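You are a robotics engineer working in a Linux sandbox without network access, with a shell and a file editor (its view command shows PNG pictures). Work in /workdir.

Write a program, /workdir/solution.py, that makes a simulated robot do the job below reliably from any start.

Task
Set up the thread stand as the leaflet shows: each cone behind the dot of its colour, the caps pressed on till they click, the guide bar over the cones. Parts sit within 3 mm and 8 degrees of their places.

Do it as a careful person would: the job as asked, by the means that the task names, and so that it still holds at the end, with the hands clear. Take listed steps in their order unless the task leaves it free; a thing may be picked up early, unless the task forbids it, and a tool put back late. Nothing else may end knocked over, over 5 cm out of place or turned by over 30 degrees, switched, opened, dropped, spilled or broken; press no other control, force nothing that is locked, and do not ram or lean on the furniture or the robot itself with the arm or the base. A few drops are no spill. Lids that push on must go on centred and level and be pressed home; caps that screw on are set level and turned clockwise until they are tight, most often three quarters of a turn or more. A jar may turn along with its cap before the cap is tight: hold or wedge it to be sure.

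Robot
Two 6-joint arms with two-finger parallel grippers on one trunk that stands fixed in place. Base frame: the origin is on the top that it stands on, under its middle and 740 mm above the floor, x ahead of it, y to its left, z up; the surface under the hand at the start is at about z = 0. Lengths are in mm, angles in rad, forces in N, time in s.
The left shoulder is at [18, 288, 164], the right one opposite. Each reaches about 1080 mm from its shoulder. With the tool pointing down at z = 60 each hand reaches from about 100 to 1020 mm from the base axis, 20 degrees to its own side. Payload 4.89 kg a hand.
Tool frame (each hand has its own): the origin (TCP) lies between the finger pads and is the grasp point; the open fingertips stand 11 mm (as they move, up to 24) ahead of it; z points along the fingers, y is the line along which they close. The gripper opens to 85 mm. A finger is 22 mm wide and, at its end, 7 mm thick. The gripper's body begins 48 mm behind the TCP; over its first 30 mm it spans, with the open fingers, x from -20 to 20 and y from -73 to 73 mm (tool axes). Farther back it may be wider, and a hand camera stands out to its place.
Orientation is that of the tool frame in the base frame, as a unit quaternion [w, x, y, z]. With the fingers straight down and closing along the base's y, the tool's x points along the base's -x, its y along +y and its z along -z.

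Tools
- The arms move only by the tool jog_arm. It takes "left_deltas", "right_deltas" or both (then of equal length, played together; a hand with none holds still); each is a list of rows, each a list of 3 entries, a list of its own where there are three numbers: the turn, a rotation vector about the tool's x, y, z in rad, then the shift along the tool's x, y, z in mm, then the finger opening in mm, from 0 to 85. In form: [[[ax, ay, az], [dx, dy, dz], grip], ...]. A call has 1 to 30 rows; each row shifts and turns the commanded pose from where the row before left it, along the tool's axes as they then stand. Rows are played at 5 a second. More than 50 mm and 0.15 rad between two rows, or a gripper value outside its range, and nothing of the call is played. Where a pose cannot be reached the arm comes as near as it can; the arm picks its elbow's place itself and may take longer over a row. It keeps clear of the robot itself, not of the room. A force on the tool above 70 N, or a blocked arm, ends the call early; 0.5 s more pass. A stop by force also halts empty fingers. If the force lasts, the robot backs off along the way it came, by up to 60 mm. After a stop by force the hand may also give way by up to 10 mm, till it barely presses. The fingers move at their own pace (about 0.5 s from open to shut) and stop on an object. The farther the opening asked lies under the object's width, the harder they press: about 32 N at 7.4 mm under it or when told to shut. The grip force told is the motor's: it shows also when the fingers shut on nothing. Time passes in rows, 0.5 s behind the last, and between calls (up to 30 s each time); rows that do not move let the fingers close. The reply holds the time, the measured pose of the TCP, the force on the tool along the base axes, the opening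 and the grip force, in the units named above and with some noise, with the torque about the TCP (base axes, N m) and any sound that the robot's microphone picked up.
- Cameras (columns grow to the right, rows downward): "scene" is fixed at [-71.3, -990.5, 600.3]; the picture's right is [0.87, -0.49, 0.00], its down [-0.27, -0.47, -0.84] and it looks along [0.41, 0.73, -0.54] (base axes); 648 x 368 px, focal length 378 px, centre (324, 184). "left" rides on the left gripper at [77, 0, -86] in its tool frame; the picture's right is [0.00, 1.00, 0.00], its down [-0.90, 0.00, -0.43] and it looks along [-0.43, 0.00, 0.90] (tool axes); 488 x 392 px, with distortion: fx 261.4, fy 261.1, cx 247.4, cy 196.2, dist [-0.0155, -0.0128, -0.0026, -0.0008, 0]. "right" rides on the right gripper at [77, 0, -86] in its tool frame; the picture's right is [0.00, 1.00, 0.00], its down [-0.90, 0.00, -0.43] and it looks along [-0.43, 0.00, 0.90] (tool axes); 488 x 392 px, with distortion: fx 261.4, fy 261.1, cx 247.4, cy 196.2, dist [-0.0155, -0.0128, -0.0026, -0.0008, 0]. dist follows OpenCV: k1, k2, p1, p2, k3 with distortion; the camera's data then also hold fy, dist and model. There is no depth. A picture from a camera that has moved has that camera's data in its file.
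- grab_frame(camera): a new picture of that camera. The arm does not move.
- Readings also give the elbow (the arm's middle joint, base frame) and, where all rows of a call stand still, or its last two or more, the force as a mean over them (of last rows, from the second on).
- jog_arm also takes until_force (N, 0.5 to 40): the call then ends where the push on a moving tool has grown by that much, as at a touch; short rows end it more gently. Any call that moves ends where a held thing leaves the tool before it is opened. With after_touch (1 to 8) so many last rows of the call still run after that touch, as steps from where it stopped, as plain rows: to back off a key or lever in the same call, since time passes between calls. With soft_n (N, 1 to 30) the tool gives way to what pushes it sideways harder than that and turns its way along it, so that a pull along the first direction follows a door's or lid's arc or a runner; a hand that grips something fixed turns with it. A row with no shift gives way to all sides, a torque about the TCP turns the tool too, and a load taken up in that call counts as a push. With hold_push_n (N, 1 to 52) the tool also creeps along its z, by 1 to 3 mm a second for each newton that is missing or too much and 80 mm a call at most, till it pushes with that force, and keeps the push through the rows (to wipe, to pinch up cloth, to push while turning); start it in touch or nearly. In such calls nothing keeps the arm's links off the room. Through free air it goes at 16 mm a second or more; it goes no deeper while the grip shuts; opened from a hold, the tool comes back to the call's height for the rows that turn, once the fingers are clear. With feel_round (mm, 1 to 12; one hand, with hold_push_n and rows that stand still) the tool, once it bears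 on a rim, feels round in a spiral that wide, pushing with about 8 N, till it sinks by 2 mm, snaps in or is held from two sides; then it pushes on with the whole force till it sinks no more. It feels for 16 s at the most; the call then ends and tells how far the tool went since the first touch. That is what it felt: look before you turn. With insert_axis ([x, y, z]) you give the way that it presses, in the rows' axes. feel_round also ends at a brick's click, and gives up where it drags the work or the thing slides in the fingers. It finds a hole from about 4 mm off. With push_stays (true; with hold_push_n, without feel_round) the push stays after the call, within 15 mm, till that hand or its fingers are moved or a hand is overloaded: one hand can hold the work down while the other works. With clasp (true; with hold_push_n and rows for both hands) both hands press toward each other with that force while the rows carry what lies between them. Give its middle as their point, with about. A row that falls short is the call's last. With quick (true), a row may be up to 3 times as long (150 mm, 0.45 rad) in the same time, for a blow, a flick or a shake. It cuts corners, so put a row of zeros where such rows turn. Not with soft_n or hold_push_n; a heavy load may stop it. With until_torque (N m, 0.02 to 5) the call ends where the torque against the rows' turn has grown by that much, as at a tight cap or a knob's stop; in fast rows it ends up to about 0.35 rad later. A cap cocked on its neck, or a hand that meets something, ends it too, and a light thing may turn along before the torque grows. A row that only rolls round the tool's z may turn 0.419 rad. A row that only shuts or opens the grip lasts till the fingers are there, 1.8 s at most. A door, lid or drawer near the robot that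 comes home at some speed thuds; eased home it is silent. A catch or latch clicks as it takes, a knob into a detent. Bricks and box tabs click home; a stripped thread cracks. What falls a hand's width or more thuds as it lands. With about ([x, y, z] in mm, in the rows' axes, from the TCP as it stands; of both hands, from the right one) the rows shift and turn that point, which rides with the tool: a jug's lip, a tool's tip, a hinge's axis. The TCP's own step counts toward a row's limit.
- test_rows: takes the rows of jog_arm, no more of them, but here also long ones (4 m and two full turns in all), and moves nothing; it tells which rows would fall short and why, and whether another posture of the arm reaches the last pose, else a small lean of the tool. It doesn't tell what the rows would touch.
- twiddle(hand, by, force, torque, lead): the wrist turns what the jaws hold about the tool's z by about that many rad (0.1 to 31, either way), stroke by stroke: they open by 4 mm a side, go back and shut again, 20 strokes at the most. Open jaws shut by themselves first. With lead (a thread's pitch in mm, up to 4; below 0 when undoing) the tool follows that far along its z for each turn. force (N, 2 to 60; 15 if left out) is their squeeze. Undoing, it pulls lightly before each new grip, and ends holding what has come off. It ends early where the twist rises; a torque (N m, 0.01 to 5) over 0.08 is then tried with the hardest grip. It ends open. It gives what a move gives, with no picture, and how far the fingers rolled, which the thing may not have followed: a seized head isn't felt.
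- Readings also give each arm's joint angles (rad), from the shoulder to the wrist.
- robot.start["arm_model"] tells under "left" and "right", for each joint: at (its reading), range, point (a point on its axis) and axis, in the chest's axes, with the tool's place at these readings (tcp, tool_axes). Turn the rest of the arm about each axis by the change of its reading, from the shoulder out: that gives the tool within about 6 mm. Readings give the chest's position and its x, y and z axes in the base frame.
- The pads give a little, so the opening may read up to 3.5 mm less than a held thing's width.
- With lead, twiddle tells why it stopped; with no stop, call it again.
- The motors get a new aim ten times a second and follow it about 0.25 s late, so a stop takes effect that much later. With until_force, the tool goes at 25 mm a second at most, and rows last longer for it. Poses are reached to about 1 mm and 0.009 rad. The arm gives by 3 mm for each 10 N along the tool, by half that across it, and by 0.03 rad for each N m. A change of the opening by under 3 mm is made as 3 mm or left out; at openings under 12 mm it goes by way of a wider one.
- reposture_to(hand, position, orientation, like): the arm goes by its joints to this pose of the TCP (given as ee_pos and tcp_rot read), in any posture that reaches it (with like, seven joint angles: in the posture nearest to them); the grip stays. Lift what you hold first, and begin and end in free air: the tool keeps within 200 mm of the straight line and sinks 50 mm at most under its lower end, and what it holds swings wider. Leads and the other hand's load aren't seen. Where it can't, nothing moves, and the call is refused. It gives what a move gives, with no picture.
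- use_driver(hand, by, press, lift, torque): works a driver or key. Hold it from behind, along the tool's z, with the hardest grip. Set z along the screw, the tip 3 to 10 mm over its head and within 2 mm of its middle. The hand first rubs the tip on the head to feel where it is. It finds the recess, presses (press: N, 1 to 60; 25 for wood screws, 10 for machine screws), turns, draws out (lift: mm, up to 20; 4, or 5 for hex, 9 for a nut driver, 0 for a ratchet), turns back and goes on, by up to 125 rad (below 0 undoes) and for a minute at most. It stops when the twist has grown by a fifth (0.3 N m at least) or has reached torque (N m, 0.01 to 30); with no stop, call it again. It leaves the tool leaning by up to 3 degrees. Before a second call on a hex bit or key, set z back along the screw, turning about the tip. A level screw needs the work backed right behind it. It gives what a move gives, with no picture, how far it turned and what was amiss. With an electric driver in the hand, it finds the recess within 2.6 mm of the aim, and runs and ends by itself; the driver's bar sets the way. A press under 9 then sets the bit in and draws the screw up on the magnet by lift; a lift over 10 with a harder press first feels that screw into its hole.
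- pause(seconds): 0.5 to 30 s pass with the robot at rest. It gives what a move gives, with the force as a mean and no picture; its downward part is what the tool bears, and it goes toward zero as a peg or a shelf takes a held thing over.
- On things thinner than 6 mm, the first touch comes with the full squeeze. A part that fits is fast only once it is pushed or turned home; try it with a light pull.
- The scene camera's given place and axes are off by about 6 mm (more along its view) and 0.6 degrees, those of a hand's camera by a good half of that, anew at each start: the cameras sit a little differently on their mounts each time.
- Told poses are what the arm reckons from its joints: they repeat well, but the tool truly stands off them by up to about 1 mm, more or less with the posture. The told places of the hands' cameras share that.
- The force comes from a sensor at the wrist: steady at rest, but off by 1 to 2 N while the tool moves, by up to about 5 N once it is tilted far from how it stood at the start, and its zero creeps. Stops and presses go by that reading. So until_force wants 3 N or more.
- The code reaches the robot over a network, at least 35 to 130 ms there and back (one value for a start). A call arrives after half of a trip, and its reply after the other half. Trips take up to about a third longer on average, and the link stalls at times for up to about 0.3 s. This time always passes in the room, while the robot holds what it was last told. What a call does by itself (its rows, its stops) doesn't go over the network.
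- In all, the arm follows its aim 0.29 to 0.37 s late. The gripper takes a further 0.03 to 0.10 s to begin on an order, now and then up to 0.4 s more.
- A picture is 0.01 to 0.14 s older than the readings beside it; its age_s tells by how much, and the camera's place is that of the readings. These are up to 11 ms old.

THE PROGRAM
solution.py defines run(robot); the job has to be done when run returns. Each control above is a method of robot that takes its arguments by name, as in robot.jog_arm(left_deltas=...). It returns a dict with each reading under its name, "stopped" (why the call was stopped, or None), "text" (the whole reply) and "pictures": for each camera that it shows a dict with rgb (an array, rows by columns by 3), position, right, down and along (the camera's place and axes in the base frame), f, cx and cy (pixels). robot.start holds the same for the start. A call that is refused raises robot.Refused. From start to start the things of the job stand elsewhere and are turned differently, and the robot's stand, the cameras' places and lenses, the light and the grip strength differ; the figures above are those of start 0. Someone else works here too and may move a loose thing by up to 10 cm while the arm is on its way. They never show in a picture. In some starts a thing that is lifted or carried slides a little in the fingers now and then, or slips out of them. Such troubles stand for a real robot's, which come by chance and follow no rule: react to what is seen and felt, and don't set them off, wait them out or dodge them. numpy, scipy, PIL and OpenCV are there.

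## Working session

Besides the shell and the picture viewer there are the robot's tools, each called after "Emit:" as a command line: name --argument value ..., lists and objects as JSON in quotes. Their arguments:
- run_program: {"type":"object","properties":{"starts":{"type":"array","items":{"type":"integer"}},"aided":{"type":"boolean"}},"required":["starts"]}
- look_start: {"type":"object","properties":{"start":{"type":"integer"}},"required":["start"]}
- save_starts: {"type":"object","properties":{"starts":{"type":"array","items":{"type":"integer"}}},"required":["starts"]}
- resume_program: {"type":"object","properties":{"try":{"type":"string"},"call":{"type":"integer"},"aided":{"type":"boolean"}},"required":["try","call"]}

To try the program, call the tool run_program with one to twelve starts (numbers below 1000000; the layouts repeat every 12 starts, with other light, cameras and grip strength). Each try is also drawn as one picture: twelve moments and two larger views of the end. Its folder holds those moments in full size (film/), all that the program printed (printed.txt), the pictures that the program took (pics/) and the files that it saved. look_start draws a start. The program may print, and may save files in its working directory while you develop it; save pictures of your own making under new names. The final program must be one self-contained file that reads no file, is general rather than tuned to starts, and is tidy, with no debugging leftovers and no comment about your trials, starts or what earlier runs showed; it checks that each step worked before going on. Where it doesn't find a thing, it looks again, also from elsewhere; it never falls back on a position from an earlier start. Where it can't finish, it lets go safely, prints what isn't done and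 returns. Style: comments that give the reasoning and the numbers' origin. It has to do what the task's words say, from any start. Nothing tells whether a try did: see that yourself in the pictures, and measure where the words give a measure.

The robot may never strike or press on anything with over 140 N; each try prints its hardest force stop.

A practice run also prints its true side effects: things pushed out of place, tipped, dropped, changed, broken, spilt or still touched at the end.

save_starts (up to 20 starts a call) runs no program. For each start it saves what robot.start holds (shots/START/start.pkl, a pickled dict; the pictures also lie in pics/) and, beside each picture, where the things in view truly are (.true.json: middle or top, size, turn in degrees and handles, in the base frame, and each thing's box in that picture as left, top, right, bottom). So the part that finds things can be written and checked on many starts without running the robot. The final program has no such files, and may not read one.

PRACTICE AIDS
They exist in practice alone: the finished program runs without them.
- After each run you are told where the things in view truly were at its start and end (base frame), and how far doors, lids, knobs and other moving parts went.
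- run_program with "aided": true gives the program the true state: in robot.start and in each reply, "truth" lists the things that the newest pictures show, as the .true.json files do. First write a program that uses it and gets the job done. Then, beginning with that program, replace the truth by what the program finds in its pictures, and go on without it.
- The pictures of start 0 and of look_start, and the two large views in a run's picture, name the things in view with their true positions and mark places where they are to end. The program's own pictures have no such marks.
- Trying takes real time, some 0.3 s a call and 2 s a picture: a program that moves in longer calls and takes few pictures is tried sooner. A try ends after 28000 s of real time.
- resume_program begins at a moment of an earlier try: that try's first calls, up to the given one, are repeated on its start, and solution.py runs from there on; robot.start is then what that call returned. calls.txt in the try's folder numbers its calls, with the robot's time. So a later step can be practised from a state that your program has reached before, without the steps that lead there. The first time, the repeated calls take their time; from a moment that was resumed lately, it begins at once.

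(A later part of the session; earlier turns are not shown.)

```bash
cd /workdir; cat dev/src/00_head.py dev/src/05_things.py dev/src/10_arm.py
```

```text
"""Sets up the thread stand in the leaflet's order: felt pads, cone holders, cones, caps, mast, guide bar.

The hand cameras survey the table and are calibrated on the stand's four dots. Each part is then looked at
from close by, taken with a grip that clears its neighbours, measured in the fingers and lowered under a force
guard. Lengths are in mm, angles in rad, forces in N. Sizes of parts and of the hand were measured in pictures
of the hand cameras; those of the arm come from its joint model.
"""
import itertools
from collections import Counter
from dataclasses import dataclass

import cv2
import numpy as np
from scipy.ndimage import binary_erosion
from scipy.optimize import differential_evolution, least_squares
from scipy.spatial.transform import Rotation

UP = np.array([0.0, 0.0, 1.0])
DOWN = np.diag([-1.0, 1.0, -1.0])      # tool axes with the fingers down and the camera on the robot's side


class Trouble(Exception):
    """A step did not go as it should; the message says what was seen or felt."""


def turn(vector):
    return Rotation.from_rotvec(vector).as_matrix()


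def turn_vector(matrix):
    return Rotation.from_matrix(matrix).as_rotvec()


def wrap(angle, period=2 * np.pi):
    return (angle + period / 2) % period - period / 2


def unit(vector):
    return vector / np.linalg.norm(vector, axis=-1, keepdims=True)


def box_corners(x, y, z):
    return np.array(list(itertools.product(x, y, z)), float)


# ---------------------------------------------------------------------------------------------------------------
# The things of the job. Each is a few convex pieces, which serve both to find it and to keep clear of it.
# ---------------------------------------------------------------------------------------------------------------

TABLE, GREY, WHITE, WOOD, RED, GREEN, BLUE, YELLOW, METAL, HIDDEN = range(10)
THREADS = {RED: 'red', GREEN: 'green', BLUE: 'blue', YELLOW: 'yellow'}

# The stand's frame: origin on the table midway between the dots, x from the dots to the pins, y along the row.
ROW = np.array([-127.5, -42.5, 42.5, 127.5])
PLATE_TOP, DOT_Z, DOT_RADIUS = 18.0, 18.6, 8.0
PIN_X, PIN_TOP = 43.0, 149.0
SOCKET_X, SOCKET_TOP = 98.0, 52.0
MAST_LENGTH, MAST_IN_BLOCK = 210.0, 6.0        # the mast's foot stands 6 over the table while it is in its block
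BLOCK_TOP, CAP_HEIGHT = 36.0, 16.0
EYE_X, EYE_Z = -55.0, 9.7                      # the bar's eyes, from the foot of its hub


def circle(radius, z, middle=(0, 0), count=40):
    angle = np.arange(count) * 2 * np.pi / count
    return np.c_[middle[0] + radius * np.cos(angle), middle[1] + radius * np.sin(angle), np.full(count, z)]


def drum(*rings, middle=(0, 0)):
    return np.vstack([circle(radius, z, middle) for radius, z in rings])


def cone_pieces(colour):
    return [(colour, drum((28, 7), (21, 93), (19.7, 95.5))), (WHITE, drum((11, 95.5), (11, 105))),
            (WHITE, drum((23, 0), (23, 7)))]


PIECES = {
    'pad': [(GREY, drum((27, 0), (27, 9)))],
    'holder': [(GREY, drum((23, 0), (23, 4))), (GREY, drum((17.2, 4), (13.5, 42.5), (11.4, 47)))],
    'cap': [(WHITE, drum((17, 0), (18, 1.5), (18, 2.5), (17, 4))), (WHITE, drum((11, 4), (11, 15), (10.3, CAP_HEIGHT)))],
    'block': [(WOOD, box_corners((-34.3, 34.3), (-34.3, 34.3), (0, BLOCK_TOP)))],
    'mast': [(METAL, box_corners((-6, 6), (-6, 6), (0, MAST_LENGTH)))],
    'bar': [(WHITE, box_corners((-12, 12), (-12, 12), (0, 26))), (WHITE, box_corners((-47, -12), (-6, 6), (0, 10))),
            (WHITE, box_corners((-63, -47), (-142, 142), (0, 10)))],
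    'stand': [(WHITE, np.vstack([drum((20, 0), (20, PLATE_TOP), middle=(x, y)) for x in (7, 95) for y in (-158, 158)])),
              (WHITE, box_corners((SOCKET_X - 13, SOCKET_X + 13), (-13, 13), (PLATE_TOP, SOCKET_TOP)))]
             + [(METAL, drum((4, PLATE_TOP), (4, PIN_TOP), middle=(PIN_X, y))) for y in ROW],
    # The leaflet leans back from its foot; in eight strips its slope shows in the map of heights.
    'leaflet': [(WHITE, np.array([[x * 135, y, x * 265] for x in (i / 8, (i + 1) / 8) for y in (-210, 210)]))
                for i in range(8)] + [(METAL, box_corners((135, 195), (-210, 210), (0, 265)))],
    **{name: cone_pieces(colour) for colour, name in THREADS.items()},
}

# Rims on top of a part, or (at height 0) under it: they show even against a background of the part's own colour.
RIMS = {
    'pad': [circle(4.6, 9)],
    'holder': [circle(4.4, 47)],
    'cap': [circle(4.2, CAP_HEIGHT), circle(10.3, CAP_HEIGHT), circle(4.4, 0), circle(17, 0)],
    'mast': [box_corners((-6, 6), (-6, 6), (MAST_LENGTH,))],
    'bar': [circle(6.5, EYE_Z, (EYE_X, y)) for y in ROW],
    **{name: [circle(8.3, 105), circle(11, 105)] for name in THREADS.values()},
}


def frame_of(point, matrix=np.eye(3)):
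    frame = np.eye(4)
    frame[:3, :3], frame[:3, 3] = matrix, point
    return frame


def upright(point, yaw=0.0):
    return frame_of(point, turn(yaw * UP))


def pitched(point, yaw, pitch):
    """A frame whose y axis is level: any way in which a round part, or the mast on a face, can lie."""
    return frame_of(point, turn(yaw * UP) @ turn((0, pitch, 0)))


def placed(frame, points):
    """Points of a frame (or of each of several) in the frame's parent."""
    return np.asarray(points, float) @ np.swapaxes(frame[..., :3, :3], -1, -2) + (
        frame[:3, 3] if frame.ndim == 2 else frame[:, None, :3, 3])


@dataclass(eq=False)
class Thing:
    kind: str
    frame: np.ndarray                  # origin in the middle of its underside, z up when it stands as it should
    match: float = 1.0                 # how much of its outline the pictures bear out

    @property
    def point(self):
        return self.frame[:3, 3]

    @property
    def yaw(self):
        return np.arctan2(-self.frame[0, 1], self.frame[1, 1])

    @property
    def pitch(self):
        return np.arctan2(-self.frame[2, 0], self.frame[2, 2])

    @property
    def stands(self):
        return abs(self.pitch) < 0.15

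    @property
    def is_level(self):
        """On its foot or on its head."""
        return abs(np.sin(self.pitch)) < 0.15

    def pieces(self):
        return [placed(self.frame, points) for _, points in PIECES[self.kind]]

    def skin(self):
        """Points on its corners and along its edges."""
        return np.vstack([np.linspace(piece, np.roll(piece, k, 0), 200 // len(piece) + 1).reshape(-1, 3)
                          for piece in self.pieces() for k in (1, 2, 4)])


# ---------------------------------------------------------------------------------------------------------------
# The robot. A pose is (x, y, z, yaw, tilt): the fingers always close along a level line, yaw turns the tool about
# the vertical, and tilt leans it so that its camera comes over the fingers.
# ---------------------------------------------------------------------------------------------------------------

ARM_FOOT = (60.0, 420.0)               # x and |y| of an arm's first axis
SHOULDER_Z, UPPER_ARM, FOREARM = 164.0, 425.0, 392.0
SHOULDER_ASIDE, WRIST_ASIDE = 138.0, 134.0     # from the arm's plane, toward the robot's middle
WRIST_LINK, WRIST_TO_TCP = 100.0, 242.0
ROW_SHIFT, ROW_TURN = 45.0, 0.135      # a tenth under jog_arm's limits
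POST = [(np.array([0.0, 0, 0]), np.array([0.0, 0, 40]), 52), (np.array([55.0, 0, 85]), np.array([-90.0, 0, 85]), 38),
        (np.array([10.0, 0, 100]), np.array([-250.0, 0, 700]), 35)]       # the camera post between the arms


def capsule_points(start, end, spacing=25):
    return np.linspace(start, end, 2 + int(np.linalg.norm(end - start) / spacing))


def pose(point, yaw=0.0, tilt=0.0):
    return np.array([*point, yaw, tilt], float)


def raised(q, height):
    return q + [0, 0, height, 0, 0]


def axes(q):
    return turn(q[3] * UP) @ turn([0, q[4], 0]) @ DOWN


def fingertip(opening):
    """How far the fingertips stand ahead of the TCP; the linkage draws them back as it opens."""
    return np.interp(opening, [12, 24, 40, 54, 70, 85], [24.5, 24.2, 22.5, 20.3, 16.3, 11.1])


def hand_pieces(opening):
    """The hand as convex pieces in the tool frame: each is two cross-sections of four corners."""
    half, tip = opening / 2, fingertip(opening)

    def section(width, y0, y1, z):
        return box_corners((-width, width), (y0, y1), (z,))

    finger = [section(11, half, half + 7.5, tip), section(11, half, half + 14, tip - 33),
              section(19, half + 3, half + 31, tip - 43), section(20, 8, 73, -72), section(20, 8, 70, -95)]
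    pieces = [np.array([a, b]) * [1, side, 1] for a, b in zip(finger, finger[1:]) for side in (1, -1)]
    for x, y, z in (((-20, 20), 45, (-48, -100)),       # palm
                    ((-58, -20), 19, (-83, -120)),      # plug box
                    ((60, 97), 17, (-84, -118))):       # camera
        pieces.append(np.array([box_corners(x, (-y, y), (level,)) for level in z]))
    return pieces


def hand_points(opening):
    """Points all over the hand, at most 8 mm apart, so that not even a pin can pass between them."""
    points = []
    for piece in hand_pieces(opening):
        c = piece.reshape(2, 2, 2, 3)
        weights = []
        for axis in range(3):
            length = np.linalg.norm(np.diff(c, axis=axis), axis=-1).max()
            t = np.linspace(0, 1, int(length / 8) + 2)
            weights.append(np.c_[1 - t, t])
        grid = np.einsum('ai,bj,ck,ijkd->abcd', *weights, c)
        skin = np.ones(grid.shape[:3], bool)
        skin[1:-1, 1:-1, 1:-1] = False
        points.append(grid[skin])
    return np.vstack(points)


class Arm:
    """One arm with its camera. jog_arm adds its rows to the pose last commanded, so that pose is tracked here."""

    def __init__(self, robot, hand):
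        self.robot, self.hand = robot, hand
        self.side = 1 if hand == 'left' else -1
        self.foot = np.array([ARM_FOOT[0], self.side * ARM_FOOT[1], 0.0])
        self.reply = robot.start
        self.point, self.axes = self.measured()
        self.opening = float(np.clip(self.width, 0, 85))
        self.clicks = 0                # how many the microphone has told during this arm's moves
        self.load = self.hold = None   # the thing in the fingers, in the tool frame, and how it is gripped
        self.mount = np.zeros(6)       # shift and turn of the camera from its told place, in its own axes
        self.table_tint, self.table_light = None, 4.7      # how this camera shows the table; learnt from its pictures

    @property
    def width(self):
        return self.reply[self.hand + '_width']

    @property
    def q(self):
        """The commanded pose, with the yaw counted so that the last joint stays within half a turn of its middle."""
        yaw = np.arctan2(-self.axes[0, 1], self.axes[1, 1])
        tilt = np.arctan2(self.axes[2, 0], -self.axes[2, 2])
        return self.unwound(pose(self.point, yaw, tilt))

    def measured(self):
        w, x, y, z = self.reply[self.hand + '_tcp_rot']
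        return np.array(self.reply[self.hand + '_ee_pos'], float), Rotation.from_quat([x, y, z, w]).as_matrix()

    def wrist(self, q):
        """Distance and bearing of the wrist from the arm's foot, and the bearing of the arm's plane."""
        offset = q[:3] - WRIST_TO_TCP * axes(q)[:, 2] - self.foot
        distance, bearing = np.hypot(*offset[:2]), np.arctan2(offset[1], offset[0])
        return distance, bearing, bearing + self.side * np.arcsin(min(1.0, WRIST_ASIDE / distance))

    def unwound(self, q):
        plane = self.wrist(q)[2]
        return pose(q[:3], plane + wrap(q[3] - plane), q[4])

    def links(self, q):
        """The arm at a pose, elbow up, as capsules (end, end, radius); None if it is out of reach."""
        plane = self.wrist(q)[2]
        out = np.array([np.cos(plane), np.sin(plane), 0])
        inward = self.side * np.cross(out, UP)
        along = axes(q)[:, 2]
        wrist = q[:3] - WRIST_TO_TCP * along
        joint = wrist - WRIST_LINK * unit(self.side * np.cross(inward, along))
        shoulder = self.foot + SHOULDER_Z * UP
        reach, rise = (joint - shoulder) @ out, joint[2] - SHOULDER_Z
        span = np.hypot(reach, rise)
        if not 125 < span < UPPER_ARM + FOREARM - 10:
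            return None
        angle = np.arctan2(rise, reach) + np.arccos((span ** 2 + UPPER_ARM ** 2 - FOREARM ** 2) / (2 * span * UPPER_ARM))
        elbow = shoulder + UPPER_ARM * (np.cos(angle) * out + np.sin(angle) * UP)
        aside = SHOULDER_ASIDE * inward
        return [(self.foot, shoulder, 76), (shoulder, shoulder + 1.15 * aside, 62), (shoulder + aside, elbow + aside, 55),
                (elbow, elbow + 1.1 * aside, 58), (elbow, joint - WRIST_ASIDE * inward, 42),
                (joint - (WRIST_ASIDE + 15) * inward, joint, 42), (joint, wrist, 42),
                (wrist - 20 * along, q[:3] - 125 * along, 42)]

    def sweep(self, start, goal):
        """Poses from start to goal that swing the wrist round the arm's foot, so it never cuts across the arm."""
        (r0, b0, _), (r1, b1, _) = self.wrist(start), self.wrist(goal)
        count = 1 + int(max(np.hypot(r1 - r0, max(r0, r1) * (b1 - b0)) / 40, np.linalg.norm((goal - start)[3:]) / 0.13))
        path = []
        for t in np.linspace(0, 1, count + 1):
            q = start + t * (goal - start)
            r, b = r0 + t * (r1 - r0), b0 + t * (b1 - b0)
            q[:2] = self.foot[:2] + r * np.array([np.cos(b), np.sin(b)]) + WRIST_TO_TCP * axes(q)[:2, 2]
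            path.append(q)
        return path

    def rows(self, path):
        """One row for each pose of a path."""
        point, frame, rows = self.point, self.axes, []
        for q in path:
            rows.append([turn_vector(frame.T @ axes(q)).tolist(), (frame.T @ (q[:3] - point)).tolist(), self.opening])
            point, frame = q[:3], axes(q)
        return {self.hand + '_deltas': rows}

    def can_follow(self, path):
        """Asks the robot whether the path is in reach and clear of the robot itself."""
        keep = np.unique(np.linspace(len(path) - 1, 0, 30).round().astype(int))
        try:
            return 'fall short' not in self.robot.test_rows(**self.rows([path[i] for i in keep]))['text']
        except self.robot.Refused:
            return False

    def follow(self, path, step=ROW_SHIFT, guard=None):
        """Moves through the poses. Returns True if a touch of `guard` newtons ended the move."""
        todo, last = [], self.q
        for q in path:
            change = np.r_[q[:3] - last[:3], wrap(q[3:] - last[3:])]
            count = 1 + int(max(np.linalg.norm(change[:3]) / step, np.linalg.norm(change[3:]) / ROW_TURN))
            todo += list(np.linspace(last, last + change, count + 1)[1:])
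            last = todo[-1]
        while todo:
            batch, todo = todo[:30], todo[30:]
            self.reply = self.robot.jog_arm(**self.rows(batch), **({'until_force': guard} if guard else {}))
            self.point, self.axes = self.measured()
            self.clicks += 'snap' in self.reply['text']
            stopped = self.reply['stopped'] or ''
            if 'left the tool' in stopped:
                # That is also told when one finger loses its light touch of a pad, so the grip itself is asked.
                if self.load and not self.holds():
                    raise Trouble(f'the {self.load.kind} slipped out of the fingers')
                todo = batch[1 + np.argmin([np.linalg.norm(q[:3] - self.point) for q in batch]):] + todo
            elif guard and 'force' in stopped:
                return True
            elif stopped or np.linalg.norm(self.point - batch[-1][:3]) > 6:
                raise Trouble(stopped or f'the {self.hand} arm fell short of its aim')
            else:
                # The arm rests within about 1 mm and 0.009 rad of its aim, on either side: leaning a little toward
                # each reading keeps the tracked pose from drifting.
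                self.point = 0.75 * batch[-1][:3] + 0.25 * self.point
                self.axes = axes(batch[-1]) @ turn(0.25 * turn_vector(axes(batch[-1]).T @ self.axes))
        return False

    def grip(self, opening):
        """Three still rows let the fingers settle. Returns the opening that they came to.
        Felt gives way in jerks, each of which ends the call; a pad that is lifted before the last one drops out."""
        self.opening = float(opening)
        for _ in range(6):
            self.reply = self.robot.jog_arm(**{self.hand + '_deltas': [[[0, 0, 0], [0, 0, 0], self.opening]] * 3})
            if not self.reply['stopped']:
                break
        return self.width

    def holds(self):
        """Whether something is between the fingers. Empty, they show under 0.4 N unless they are shut."""
        for _ in range(2):
            if self.grip(self.opening) > 5 and self.reply[self.hand + '_gripper_force'] > 1:
                return True
        return False
```

```bash
cd /workdir; cat dev/src/20_view.py dev/src/30_find.py
```

```text
# ---------------------------------------------------------------------------------------------------------------
# Pictures.
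# ---------------------------------------------------------------------------------------------------------------

# log(red / green) and log(blue / green) of each colour less those of the table top, which cancels a camera's cast.
# Red, wood and yellow have a paler entry too, for their blurred edges.
TINTS = np.array([(TABLE, 0, 0), (GREY, 0.19, -0.12), (WOOD, 0.55, -0.55), (GREEN, -0.42, -0.5), (BLUE, -0.15, 0.42),
                  (RED, 1.2, -0.17), (RED, 0.8, -0.12), (WOOD, 0.42, -0.38),
                  (YELLOW, 0.42, -1.15), (YELLOW, 0.28, -0.75)], np.float32)


class View:
    """A picture of a hand camera, with a colour name for every pixel; the robot's own parts count as hidden."""

    def __init__(self, arm, picture, capsules):
        self.arm = arm
        self.tool = frame_of(*arm.measured())
        self.told_point = np.array(picture['position'], float)
        self.told_axes = Rotation.from_matrix(np.array([picture[k] for k in ('right', 'down', 'along')]).T).as_matrix()
        self.focal = np.array([picture['f'], picture.get('fy', picture['f'])])
        self.centre = np.array([picture['cx'], picture['cy']])
        self.distortion = picture.get('dist', [0] * 5)
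        self.rgb = np.asarray(picture['rgb'], np.float32)
        self.smooth = cv2.GaussianBlur(self.rgb, (0, 0), 0.8)
        self.labels = self.name_colours(self.hidden(capsules))

    def camera(self, mount=None):
        mount = self.arm.mount if mount is None else mount
        return self.told_point + self.told_axes @ mount[:3], self.told_axes @ turn(mount[3:])

    def depth(self, points):
        point, frame = self.camera()
        return (points - point) @ frame[:, 2]

    def project(self, points, mount=None):
        point, frame = self.camera(mount)
        local = (points - point) @ frame
        # The lens model holds inside the picture only, so far-off directions are clipped to just outside it.
        depth = np.maximum(local[..., 2], np.hypot(local[..., 0], local[..., 1]) / 2.5 + 1e-6)
        x, y = local[..., 0] / depth, local[..., 1] / depth
        k1, k2, p1, p2 = self.distortion[:4]
        r2 = np.minimum(x * x + y * y, 2.0)
        gain = 1 + k1 * r2 + k2 * r2 * r2
        return np.stack([x * gain + 2 * p1 * x * y + p2 * (r2 + 2 * x * x),
                         y * gain + 2 * p2 * x * y + p1 * (r2 + 2 * y * y)], -1) * self.focal + self.centre

    def cover(self, pieces, grow=0):
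        """The pixels that these convex pieces cover."""
        mask = np.zeros(self.rgb.shape[:2], np.uint8)
        for points in pieces:
            if self.depth(points).max() > 10:
                hull = cv2.convexHull(np.round(self.project(points)).astype(np.int32))
                cv2.fillConvexPoly(mask, hull, 1)
        return cv2.dilate(mask, np.ones((2 * grow + 1,) * 2, np.uint8)) > 0

    def hidden(self, capsules):
        hand = [placed(self.tool, piece.reshape(-1, 3)) for piece in hand_pieces(self.arm.width)[:-2]]
        ball = unit(box_corners(*[(-1, 0.01, 1)] * 3))
        arms = [(middle + 1.1 * radius * ball) for start, end, radius in capsules
                for middle in capsule_points(start, end) if self.depth(middle) > 1.2 * radius]
        # Till the camera is calibrated, the fingers may show some 12 pixels from where they are expected.
        return self.cover(arms, 2) | self.cover(hand, 3 if self.arm.mount.any() else 14)

    def name_colours(self, hidden):
        level = np.log(self.smooth + 4)
        tint = level[..., [0, 2]] - level[..., [1]]
        light = level.mean(2)
        if self.arm.table_tint is None:
            # A camera's first picture shows the middle of the table, whose tint is thus the commonest one.
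            counts, a, b = np.histogram2d(*tint[~hidden].T, bins=100, range=[(-1, 1)] * 2)
            i, j = np.unravel_index(cv2.GaussianBlur(counts, (0, 0), 1).argmax(), counts.shape)
            self.arm.table_tint = np.median(tint[~hidden & (np.abs(tint - (a[i], b[j])).max(2) < 0.07)], 0)
        distances = np.linalg.norm((tint - self.arm.table_tint)[..., None, :] - TINTS[:, 1:], axis=-1)
        labels = TINTS[distances.argmin(-1), 0].astype(np.uint8)
        table = (distances[..., 0] < 0.06) & ~hidden
        if table.mean() > 0.03:
            self.arm.table_light = np.median(light[table])
        light -= self.arm.table_light
        # Felt is about 0.55 as bright as the table and white plastic 1.5 times; near black the tint is mere noise.
        labels[(labels == GREY) & (light > -0.25)] = WHITE
        labels[self.smooth.min(2) > 230] = WHITE       # overexposed, it loses its tint
        labels[(light < -1.0) & (distances[..., 0] < 0.35)] = GREY
        # In a pixel that is half table and half dark grey, the brighter table sets most of the tint.
        labels[(labels == TABLE) & (light < -0.3) & (distances[..., 1] < 0.16)] = GREY
        # Bare metal mirrors the room, and may differ from the table by no more than a shade.
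        labels[(labels == TABLE) & (distances[..., 0] > 0.08)] = METAL
        labels[hidden] = labels[[0, -1]] = labels[:, [0, -1]] = HIDDEN      # the rim stands for all beyond it
        return labels

    @staticmethod
    def pick(image, pixels):
        index = np.clip(pixels + 0.5, 0, np.array(image.shape[::-1]) - 1).astype(int)
        return image[index[..., 1], index[..., 0]]

    def label_at(self, pixels):
        return self.pick(self.labels, pixels)

    def colour_at(self, pixels):
        grid = pixels.astype(np.float32)
        return cv2.remap(self.smooth, grid[..., 0], grid[..., 1], cv2.INTER_LINEAR, borderMode=cv2.BORDER_REPLICATE)

    def outline(self, kind, frame, rims=False, spacing=3.0):
        """Points of a thing (in its own frame) that lie on its outline here, their normals in the picture, and the
        colours inside them."""
        loops = [(colour, points, True) for colour, points in PIECES[kind]]
        eye = (self.camera()[0] - frame[:3, 3]) @ frame[:3, 2]
        loops += [(WHITE, rim, False) for rim in RIMS.get(kind, []) if rims and (eye > rim[0, 2]) == (rim[0, 2] > 0)]
        hulls = []
        for colour, points, solid in loops:
            pixels = self.project(placed(frame, points))
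            order = cv2.convexHull(pixels.astype(np.float32), returnPoints=False)[:, 0]
            edges = np.roll(pixels[order], -1, 0) - pixels[order]
            hulls.append((colour, points[order], pixels[order], edges, unit(edges[:, ::-1] * [1, -1] + 1e-12), solid))
        found = []
        for colour, points, _, edges, normals, solid in hulls:
            run = np.r_[0, np.cumsum(np.linalg.norm(edges, axis=1))]
            stations = np.arange(0, run[-1], max(spacing, run[-1] / 150))
            edge = np.searchsorted(run, stations, 'right') - 1
            share = ((stations - run[edge]) / np.diff(run)[edge])[:, None]
            samples = points[edge] * (1 - share) + np.roll(points, -1, 0)[edge] * share
            beside = self.project(placed(frame, samples)) + 1.5 * normals[edge]
            free = np.full(len(samples), colour != METAL or kind == 'mast')
            for _, other, corners, _, other_normals, other_solid in hulls:
                if solid and other_solid and other is not points:
                    free &= (beside @ other_normals.T - (corners * other_normals).sum(1)).max(1) > 0
            found.append((samples[free], normals[edge][free], np.full(free.sum(), colour)))
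        return [np.concatenate(column) for column in zip(*found)]


def shows(labels, colour):
    return np.isin(labels, (METAL, GREY, WHITE)) if colour == METAL else labels == colour


def agreement(views, kind, frames, behind=()):
    """For each of some nearby frames, the share of the outline that has the thing's colour inside and none outside.
    Stretches in front of the pieces `behind`, which have the same colour, are left out."""
    good, seen = np.zeros(len(frames)), np.zeros(len(frames))
    colour = PIECES[kind][0][0]
    for view in views:
        points, normals, colours = view.outline(kind, frames[len(frames) // 2])
        pixels = view.project(placed(frames, points))
        inside, outside = view.label_at(pixels - 1.8 * normals), view.label_at(pixels + 2.6 * normals)
        visible = (inside != HIDDEN) & (outside != HIDDEN) & (colours == colour)
        if behind:
            visible &= ~view.pick(view.cover(behind, 4), pixels)
        good += (visible & shows(inside, colour) & ~shows(outside, colour)).sum(1)
        seen += visible.sum(1)
    return good / (seen + 5)


def best_place(views, kind, frame, reach, step, turns=(0.0,)):
    """The place within `reach` of a guess at which a thing agrees best with the pictures."""
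    shifts = np.arange(-int(reach / step), int(reach / step) + 1) * step
    best = Thing(kind, frame, 0.0)
    for angle in turns:
        frames = np.repeat((frame_of(frame[:3, 3], turn(angle * UP) @ frame[:3, :3]))[None], len(shifts) ** 2, 0)
        frames[:, :3, 3] += box_corners(shifts, shifts, (0,))
        scores = agreement(views, kind, frames)
        if scores.max() > best.match:
            best = Thing(kind, frames[scores >= 0.97 * scores.max()].mean(0), scores.max())
    return best


# ---------------------------------------------------------------------------------------------------------------
# Finding things. Patches of colour on which several views agree give guesses; the outlines then decide.
# ---------------------------------------------------------------------------------------------------------------

CELL = 3.0
GRID = np.stack(np.meshgrid(np.arange(-30, 760, CELL), np.arange(-800, 800, CELL), indexing='ij'), -1)
GOOD_MATCH = 0.6


class Plan:
    """The views as seen from above: which colour they show at each place of a level plane."""

    def __init__(self, views, known=()):
        """What the pieces `known` cover in a view is left out of it."""
        self.views, self.levels = views, {}
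        self.labels = [np.where(view.cover(known, 3), HIDDEN, view.labels) for view in views]

    def patches(self, colour, z, least, most, bridge=0):
        """The places (n by 2) of each patch of a colour at a height, if its area lies within the bounds. Gaps as
        wide as `bridge` don't part a patch."""
        if z not in self.levels:
            points = np.dstack([GRID, np.full(GRID.shape[:2], z)])
            self.levels[z] = np.array([view.pick(labels, view.project(points))
                                       for view, labels in zip(self.views, self.labels)])
        labels = self.levels[z]
        mask = shows(labels, colour).sum(0) > 0.55 * (labels != HIDDEN).sum(0)
        size = 1 + 2 * int(bridge / CELL / 2)
        mask = cv2.morphologyEx(mask.astype(np.uint8), cv2.MORPH_CLOSE, np.ones((size, size), np.uint8))
        count, index, stats, _ = cv2.connectedComponentsWithStats(mask, connectivity=4)
        return [GRID[index == i] for i in range(1, count) if least < stats[i, cv2.CC_STAT_AREA] * CELL ** 2 < most]


def long_side(places):
    """Middle of a patch's bounding rectangle, and the bearing across its long side."""
    middle, (width, height), degrees = cv2.minAreaRect(places.astype(np.float32))
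    return np.array([*middle, 0.0]), np.radians(degrees) + (np.pi / 2 if width > height else 0)


def find_stand(views):
    """The stand and the colours of its dots: four dots of different colours in a row along the edge of a white plate.
    Each view is searched by itself, as this comes before the cameras are calibrated."""
    best, best_colours = Thing('stand', np.eye(4), 0.0), None
    for view in views:
        plan = Plan([view])
        dots = [(colour, patch.mean(0)) for colour in THREADS for patch in plan.patches(colour, DOT_Z, 35, 450)]
        for (_, first), (_, last) in itertools.permutations(dots, 2):
            if abs(np.linalg.norm(last - first) - np.ptp(ROW)) > 12:
                continue
            frame = upright([*(first + last) / 2, 0], np.arctan2(first[0] - last[0], last[1] - first[1]))
            colours = [next((colour for colour, dot in dots if np.linalg.norm(dot - place[:2]) < 8), None)
                       for place in placed(frame, [(0, y, 0) for y in ROW])]
            match = agreement([view], 'stand', frame[None])[0] if set(colours) == set(THREADS) else 0
            if match > best.match:
                best, best_colours = Thing('stand', frame, match), colours
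    return (best, best_colours) if best.match > 0.4 else (None, None)


def find_table(plan):
    """The outline of as much of the table top as the views show."""
    patches = plan.patches(TABLE, 0.0, 30000, np.inf)
    if not patches:
        raise Trouble('the table is not to be seen')
    return footprint(np.vstack(patches))


def inside(outline, place):
    """How far a place lies within an outline."""
    return cv2.pointPolygonTest(outline, (float(place[0]), float(place[1])), True)


def find_leaflet(plan, stand):
    """The leaflet, by its foot: the straight near edge of the large white patch that is not the stand."""
    best = None
    for patch in plan.patches(WHITE, 0.0, 15000, np.inf):
        if np.linalg.norm(patch - placed(stand.frame, (PIN_X, 0, 0))[:2], axis=1).min() < 30:
            patch = patch[placed(np.linalg.inv(stand.frame), np.c_[patch, np.zeros(len(patch))])[:, 0] > 135]
        edge = np.array([patch[patch[:, 1] == y].min(0) for y in np.unique(patch[:, 1])])
        lines = [(edge[i], unit(edge[i + 40] - edge[i])) for i in range(0, len(edge) - 40, 5)]
        runs = [edge[np.abs((edge - start) @ (along[1], -along[0])) < 6] for start, along in lines]
        run = max(runs, key=len, default=[])
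        if len(run) * CELL > 250:
            guess = upright([*(run[0] + run[-1]) / 2, 0], -np.arctan(np.polyfit(run[:, 1], run[:, 0], 1)[0]))
            found = best_place(plan.views, 'leaflet', guess, 16, 4)
            if best is None or found.match > best.match:
                best = found
    return best


def find_parts(plan, keep_off):
    """Every loose part that stands as it should, outside the footprints of the things in `keep_off`."""
    guesses = []                       # kind, frame, turns to try
    for kinds, colour, z, area in ((('pad', 'holder'), GREY, 6.0, 1800), (('cap',), WHITE, 6.0, 1100),
                                   *(((name,), colour, 45.0, 2000) for colour, name in THREADS.items())):
        for patch in plan.patches(colour, z, 0.3 * area, 5 * area):
            # A patch too large for one part may be two that touch.
            middles = [patch.mean(0)]
            if len(patch) * CELL ** 2 > 1.6 * area:
                middles += list(cv2.kmeans(patch.astype(np.float32), 2, None, (cv2.TERM_CRITERIA_MAX_ITER, 20, 0), 2,
                                           cv2.KMEANS_PP_CENTERS)[2])
            guesses += [(kind, upright([*middle, 0]), (0.0,)) for kind in kinds for middle in middles]
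    for patch in plan.patches(WOOD, 18.0, 1200, 8000):
        guesses.append(('block', upright([*patch.mean(0), 0]), np.radians(np.arange(-45, 45, 5))))
    # The bar's eyes are nearly as wide as it is, and may cut its patch in pieces.
    for patch in plan.patches(WHITE, 6.0, 3000, 12000) + plan.patches(WHITE, 6.0, 3000, 12000, bridge=18):
        middle, yaw = long_side(patch)
        for frame in (upright(middle, yaw), upright(middle, yaw + np.pi)):
            guesses.append(('bar', frame @ frame_of((25.5, 0, 0)), np.radians([-1, 0, 1])))
    found = [best_place(plan.views, kind, frame, 10, 2, turns) for kind, frame, turns in guesses
             if not any(gap(frame[:2, 3], thing) < 8 for thing in keep_off)]
    parts = []
    for thing in sorted(found, key=lambda thing: -thing.match):
        if thing.match > GOOD_MATCH and all(gap(thing.point[:2], other) > 5 for other in parts):
            parts.append(thing)
    return parts


def footprint(points):
    return cv2.convexHull(points[:, :2].astype(np.float32))


def gap(place, thing):
    """Distance from a place on the table to a thing's footprint; below zero inside it."""
    return -max(inside(footprint(points), place) for points in thing.pieces())
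```

```bash
cd /workdir; cat dev/src/40_measure.py dev/src/50_room.py dev/src/55_fallen.py
```

```text
# ---------------------------------------------------------------------------------------------------------------
# Measuring: edges to a fraction of a pixel, the stand's dots, and the cameras' true places on their mounts.
# ---------------------------------------------------------------------------------------------------------------

MOUNT_SPREAD = np.array([3, 3, 6, 0.006, 0.006, 0.006])       # a hand camera's told place is about this far off


def contrast(view, pixels, normals):
    """How much the colour changes across these pixels, in levels a pixel."""
    ahead, behind = view.colour_at(pixels + 0.75 * normals), view.colour_at(pixels - 0.75 * normals)
    return np.linalg.norm(ahead - behind, axis=-1) / 1.5


def nearest_edges(view, pixels, normals, reach):
    """For each pixel, the way along its normal to the strongest edge within reach, and that edge's contrast."""
    steps = np.arange(-reach - 1, reach + 1.01, 0.25)
    slope = contrast(view, pixels[:, None] + steps[:, None] * normals[:, None], normals[:, None])
    slope = cv2.GaussianBlur(slope, (5, 1), 1.0)
    peak = slope[:, 2:-2].argmax(1) + 2
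    before, top, after = (slope[np.arange(len(peak)), peak + i] for i in (-2, 0, 2))
    way = steps[peak] + 0.25 * np.clip((after - before) / (2 * top - before - after + 1e-6), -1, 1)
    return way, np.where((top >= before) & (top >= after), top, 0)


def dots_in(view, stand, colours, reach):
    """The pixel of each dot that shows whole within `reach` pixels of where it is expected, by its place in the row."""
    found = {}
    for index, colour in enumerate(colours):
        rim = view.project(placed(stand.frame, circle(DOT_RADIUS, DOT_Z, (0, ROW[index]))))
        middle = view.project(placed(stand.frame, (0, ROW[index], DOT_Z)))
        area = cv2.contourArea(rim.astype(np.float32))
        _, _, stats, middles = cv2.connectedComponentsWithStats((view.labels == colour).astype(np.uint8))
        near = [m for m, s in zip(middles[1:], stats[1:, cv2.CC_STAT_AREA])
                if 0.2 < s / area < 1.6 and np.linalg.norm(m - middle) < reach]
        if not near:
            continue
        shift = min(near, key=lambda m: np.linalg.norm(m - middle)) - middle
        tangents = np.roll(rim, -1, 0) - np.roll(rim, 1, 0)
        normals = unit(tangents[:, ::-1] * [1, -1])
        normals *= np.sign(((rim - middle) * normals).sum())
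        # Only where white plate lies round the dot: the plate's edge is near, and a pin or a cone may cross it.
        free = view.label_at(rim + shift + 3 * normals) == WHITE
        if free.mean() < 0.6:
            continue
        rim, normals = rim[free], normals[free]
        model = np.c_[normals, np.ones(len(rim))]       # shift, and swelling by blur
        for _ in range(3):
            way, _ = nearest_edges(view, rim + shift, normals, 1)
            fit = np.linalg.lstsq(model, way, rcond=None)[0]
            shift = shift + fit[:2]
        if np.std(way - model @ fit) < 0.3 and abs(fit[2]) < 0.8:
            found[index] = middle + shift
    return found


def fit_stand(views, stand, colours, reach, calibrate=False):
    """The stand as its dots in these views of one camera place it, or None if they don't show where they should.
    With `calibrate`, the camera's place on its mount is fitted as well."""
    seen = [(view, dots) for view in views if (dots := dots_in(view, stand, colours, reach))]
    if sum(len(dots) for _, dots in seen) < (8 if calibrate else 2):
        return None
    arm = views[0].arm

    def misfit(x):
        frame = upright(x[:3], x[3])
        pixels = [view.project(placed(frame, (0, ROW[i], DOT_Z)), x[4:] if calibrate else None) - pixel
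                  for view, dots in seen for i, pixel in dots.items()]
        # What is known beforehand, weighed against 0.25 pixels: the table's height to 0.7 mm, the stand's turn
        # (of use where only two dots show) to 0.01, and the mount as well as it is told.
        known = [x[2] / 0.7, (x[3] - stand.yaw) / 0.01, *(x[4:] / MOUNT_SPREAD[:len(x) - 4])]
        return np.r_[np.ravel(pixels), 0.25 * np.array(known)]

    start = np.r_[stand.point, stand.yaw, arm.mount if calibrate else []]
    fit = least_squares(misfit, start, loss='soft_l1', f_scale=0.5, x_scale='jac')
    if np.percentile(np.abs(fit.fun), 90) > 1.2:
        return None
    if calibrate:
        arm.mount = fit.x[4:]
    return Thing('stand', upright(fit.x[:3], fit.x[3]))


def fit_outline(views, kind, frame_at, spread, reaches=(4, 2, 1.5)):
    """Fits the numbers x of frame_at(x) so that a thing's outline and rims lie on the pictures' edges; `spread` says
    how far each is expected from zero. Returns them and the share of the visible outline that found an edge."""
    spread = np.asarray(spread, float)
    x, share = np.zeros(len(spread)), 0.0
    for reach in reaches:
        marks = []
        for view in views:
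            points, normals, _ = view.outline(kind, frame_at(x), rims=True, spacing=2)
            pixels = view.project(placed(frame_at(x), points))
            shown = view.label_at(pixels) != HIDDEN
            if shown.any():
                way, strength = nearest_edges(view, pixels[shown], normals[shown], reach)
                edges = pixels[shown] + way[:, None] * normals[shown]
                marks.append((view, points[shown], normals[shown], edges, np.clip((strength - 1.5) / 6, 0, 1)))
        if not marks:
            return x, 0.0
        weights = np.concatenate([mark[4] for mark in marks])

        def misses(x):
            frame = frame_at(x)
            return np.concatenate([((view.project(placed(frame, points)) - edges) * normals).sum(1)
                                   for view, points, normals, edges, _ in marks])

        def misfit(x):
            # Wrong edges count little (Cauchy's loss), and neighbouring ones err alike, so each counts as 1.5 pixels.
            miss = misses(x)
            return np.r_[weights * np.sign(miss) * 0.6 * np.sqrt(np.log1p((miss / 0.6) ** 2)) / 1.5, x / spread]

        x = least_squares(misfit, x, x_scale=spread, max_nfev=15).x
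        share = np.mean((np.abs(misses(x)) < 1) & (weights > 0.1))
    return x, share


def refined(views, thing, spread, reaches=(4, 2, 1.5)):
    """A thing moved onto the pictures' edges. `spread` is for x, y, z, yaw and pitch; zero keeps one as it is."""
    free = np.diag(np.ones(5))[np.array(spread) > 0]

    def frame_at(x):
        x = x @ free
        return pitched(thing.point + x[:3], thing.yaw + x[3], thing.pitch + x[4])

    x, share = fit_outline(views, thing.kind, frame_at, free @ spread, reaches)
    return Thing(thing.kind, frame_at(x), share)


def hole_is_empty(view, frame):
    """Whether a square hole, at this frame, shows dark. Empty, it is a third as bright as its rim; the mast is not."""
    grid = box_corners((-3, 0, 3), (-3, 0, 3), (0,))
    hole, rim = (view.colour_at(view.project(placed(frame, points))[None]).mean(-1)
                 for points in (grid, box_corners((-9.5, 9.5), (-9.5, 9.5), (0,))))
    note('hole', 'mast', np.percentile(hole, 30) / np.median(rim))
    return np.percentile(hole, 30) < 0.5 * np.median(rim)


# ---------------------------------------------------------------------------------------------------------------
# Keeping clear. Everything stands on the table, so a map of heights will do: a pose that is clear in it is also
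# clear all the way up from there.
# ---------------------------------------------------------------------------------------------------------------

class Room:
    CORNER, SIZE, CELL = np.array([-400.0, -1100.0]), (750, 1100), 2.0

    def __init__(self, things, above=-np.inf, below=np.inf):
        """Only what has its top between two heights counts; that goes for the table too."""
        pieces = [points for thing in things for points in thing.pieces() if above < points[:, 2].max() < below]
        self.pieces = sorted(pieces, key=lambda points: points[:, 2].max())
        self.table = 0.0 if above < 0 else -np.inf
        # The wall is somewhere behind the leaflet, so the arms stay in front of the leaflet's back.
        self.wall = max([p[:, 0].max() for thing in things if thing.kind == 'leaflet' for p in thing.pieces()] + [740])
        self.maps = {}

    def heights(self, margin):
        """The map with every footprint widened by a margin."""
        if margin not in self.maps:
            heights = np.full(self.SIZE, self.table, np.float32)
            for points in self.pieces:
                widened = (points[:, None, :2] + circle(margin, 0, count=12)[:, :2]).reshape(-1, 2)
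                hull = cv2.convexHull(np.round((widened - self.CORNER)[:, ::-1] / self.CELL * 16).astype(np.int32))
                cv2.fillConvexPoly(heights, hull, float(points[:, 2].max()), shift=4)
            heights[int((self.wall - margin - self.CORNER[0]) / self.CELL):] = 5000
            self.maps[margin] = heights
        return self.maps[margin]

    def overlap(self, points, margin):
        """How far a set of points (or each of several) would have to rise to be over everything within the margin."""
        cells = np.clip(np.round((points[..., :2] - self.CORNER) / self.CELL).astype(int), 0, np.array(self.SIZE) - 1)
        return (self.heights(margin)[cells[..., 0], cells[..., 1]] - points[..., 2]).max(-1)

    def arm_overlap(self, links, q, tool_points, margin):
        """The same for an arm at a pose: its links, and the points that ride with its tool. The wrist's housings jut
        up to 30 mm out of their capsules, which matters where they come down among the things."""
        wrist = [(start, end, radius + 32 * (min(start[2], end[2]) < 210)) for start, end, radius in links[4:7]]
        return max(self.overlap(placed(frame_of(q[:3], axes(q)), tool_points), margin),
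                   *(self.overlap(capsule_points(start, end) - radius * UP, radius + 5)
                     for start, end, radius in links[2:4] + wrist + links[7:]))


def distance_to(capsules, points):
    """Least distance from some points to the surfaces of some capsules."""
    least = np.inf
    for start, end, radius in capsules:
        along = np.clip((points - start) @ (end - start) / ((end - start) @ (end - start)), 0, 1)
        least = min(least, np.linalg.norm(points - start - along[:, None] * (end - start), axis=1).min() - radius)
    return least


def self_clearance(links, q, tool_points, others):
    """Least distance from an arm's hand, load and wrist to its own foot and upper arm, and to other capsules."""
    near = links[:3] + others
    return min(distance_to(near, placed(frame_of(q[:3], axes(q)), tool_points[::4])),
               *(distance_to(near, capsule_points(start, end)) - radius for start, end, radius in links[5:]))


# ---------------------------------------------------------------------------------------------------------------
# Parts that have fallen, and may lie in any way.
# ---------------------------------------------------------------------------------------------------------------

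LYING = 2.1                            # the pitch of a cap on its side; little more, and it tips onto its head


def masking(things, kind):
    """The pieces of known things that may hide a part, or that it can't be told from by its colour."""
    own = PIECES[kind][0][0]
    return [points for thing in things for (colour, _), points in zip(PIECES[thing.kind], thing.pieces())
            if own in (colour, METAL) or points[:, 2].max() > 40]


def stray_patches(views, kind, things):
    """Places, on the table or at the plate's height, where a part's colour shows and no known thing accounts for it."""
    plan = Plan(views, masking(things, kind))
    patches = [patch for z in (6.0, 24.0) for patch in plan.patches(PIECES[kind][0][0], z, 250, 12000)]
    places = []
    for place in [patch.mean(0) for patch in sorted(patches, key=len, reverse=True)]:
        in_front = all(placed(np.linalg.inv(thing.frame), (*place, 0))[0] < 15 for thing in things if thing.kind == 'leaflet')
        if in_front and all(np.linalg.norm(place - other) > 50 for other in places):
            places.append(place)
    return places


def likeliest(fits):
    """One that stands, on its foot or head, is the likelier where a leaning one fits hardly better."""
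    return max(fits, key=lambda thing: thing.match + 0.05 * (abs(np.sin(thing.pitch)) < 1e-6))


def find_fallen(views, kind, place, things):
    """A part near a place, however it lies. It is set on the table and the low things there in the way in which it
    covers most of its colour, and least else, in these views."""
    colour, behind = PIECES[kind][0][0], masking(things, kind)
    pieces = [points for own, points in PIECES[kind] if own == colour]
    skin = Thing(kind, np.eye(4)).skin()
    middle, reach = (skin.min(0) + skin.max(0)) / 2, max(45, np.ptp(skin, axis=0).max() / 3)
    worths = [np.where(view.cover(behind, 2) | (view.labels == HIDDEN), 0, 2.0 * shows(view.labels, colour) - 1)
              for view in views]

    def best_lie(low, high, ground):
        def resting(x):
            frame = pitched((*x[:2], 0), *x[2:]) @ frame_of(-middle)
            return frame_of(ground.overlap(placed(frame, skin), 0) * UP) @ frame

        def cost(x):
            frame = resting(x)
            return -sum(worth[view.cover([placed(frame, points) for points in pieces])].sum()
                        for view, worth in zip(views, worths))

        bounds = [(x - reach, x + reach) for x in place] + [(-np.pi, np.pi), (low * np.pi / 4, high * np.pi / 4)]
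        x = differential_evolution(cost, bounds, strategy='randtobest1bin', popsize=9, maxiter=35, tol=0.01,
                                   polish=False, seed=0).x
        thing = refined(views, Thing(kind, resting(x)), (2, 2, 0.7, 0.05, 0.05 * (low < high)))
        return Thing(kind, thing.frame, np.sqrt(thing.match * agreement(views, kind, thing.frame[None], behind)[0]))

    # The search is apt to stick at one way of lying, so each range of pitch (in eighths of a turn) has its own; a pad
    # or a mast is the same either way up. Shadows may pass for a part's colour, so the edges choose among the results.
    first, last = {'pad': (0, 2), 'mast': (1, 2), 'bar': (-4, 4)}.get(kind, (0, 4))
    ranges = [(i, i + 1) for i in range(first, last)]
    ranges += [(i, i) for i in (0, 2 if kind == 'mast' else 4) if first <= i <= last]
    ground = Room(things, below=40)
    found = [best_lie(low, high, ground) for low, high in ranges]
    if colour in THREADS:              # a cone that falls over a pin may hang on the holder's top
        found.append(best_lie(0, 0, Room(things, below=80)))
    return likeliest(found)


def find_cap_on_plate(views, stand, others):
    """A cap on the plate is white on white and shows by its edges alone, so each way of lying is tried at each place."""
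    ground, skin = Room([stand, *others], below=40), Thing('cap', np.eye(4)).skin()[::8]
    plate, *known = [piece for thing in (stand, *others) for piece in thing.pieces()]
    known += [placed(stand.frame, circle(DOT_RADIUS, DOT_Z, (0, y))) for y in ROW]
    slopes = []                        # of each view's brightness, and where no known edge accounts for them
    for view in views:
        rim = view.cover([plate], 2) & ~binary_erosion(view.cover([plate[plate[:, 2] > PLATE_TOP / 2]]), iterations=2)
        slopes.append((*np.gradient(cv2.GaussianBlur(view.smooth.mean(2), (0, 0), 0.7)),
                       ~(view.cover(known, 2) | rim | (view.labels == HIDDEN))))
    lies = [(0, 0), (0, np.pi), *itertools.product(np.arange(16) * np.pi / 8, (0.4, 0.8, 1.2, 1.7, LYING, 2.7))]
    # An outline changes with the direction of view, so it is worked out anew for each tile of 42 by 42 mm.
    tile, guesses = box_corners(*[np.arange(-20, 21, 2.5)] * 2, (0,)), []
    for middle, lie in itertools.product(box_corners((8, 51, 94), np.arange(-149, 150, 42.5), (0,)), lies):
        frames = np.repeat(pitched((0, 0, 0), *lie)[None], len(tile), 0)
        frames[:, :3, 3] = placed(stand.frame, middle + tile)
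        frames[:, 2, 3] += ground.overlap(placed(frames, skin), 0)
        good = seen = 0
        for view, (down, right, shown) in zip(views, slopes):
            points, normals, _ = view.outline('cap', frames[len(tile) // 2], rims=True, spacing=5)
            pixels = view.project(placed(frames, points))
            across = np.abs(view.pick(right, pixels) * normals[:, 0] + view.pick(down, pixels) * normals[:, 1])
            visible = view.pick(shown, pixels)
            good, seen = good + (visible * np.minimum(across / 5, 1)).sum(1), seen + visible.sum(1)
        scores = good / (seen + 60)
        guesses.append(Thing('cap', frames[scores.argmax()], scores.max()))
    found = []
    for guess in sorted(guesses, key=lambda guess: -guess.match)[:30]:
        thing = refined(views, guess, (2, 2, 1.5, 0.15, 0.15 * (not guess.is_level)))
        found.append(Thing('cap', thing.frame, np.sqrt(thing.match * guess.match)))
    return likeliest(found)
```

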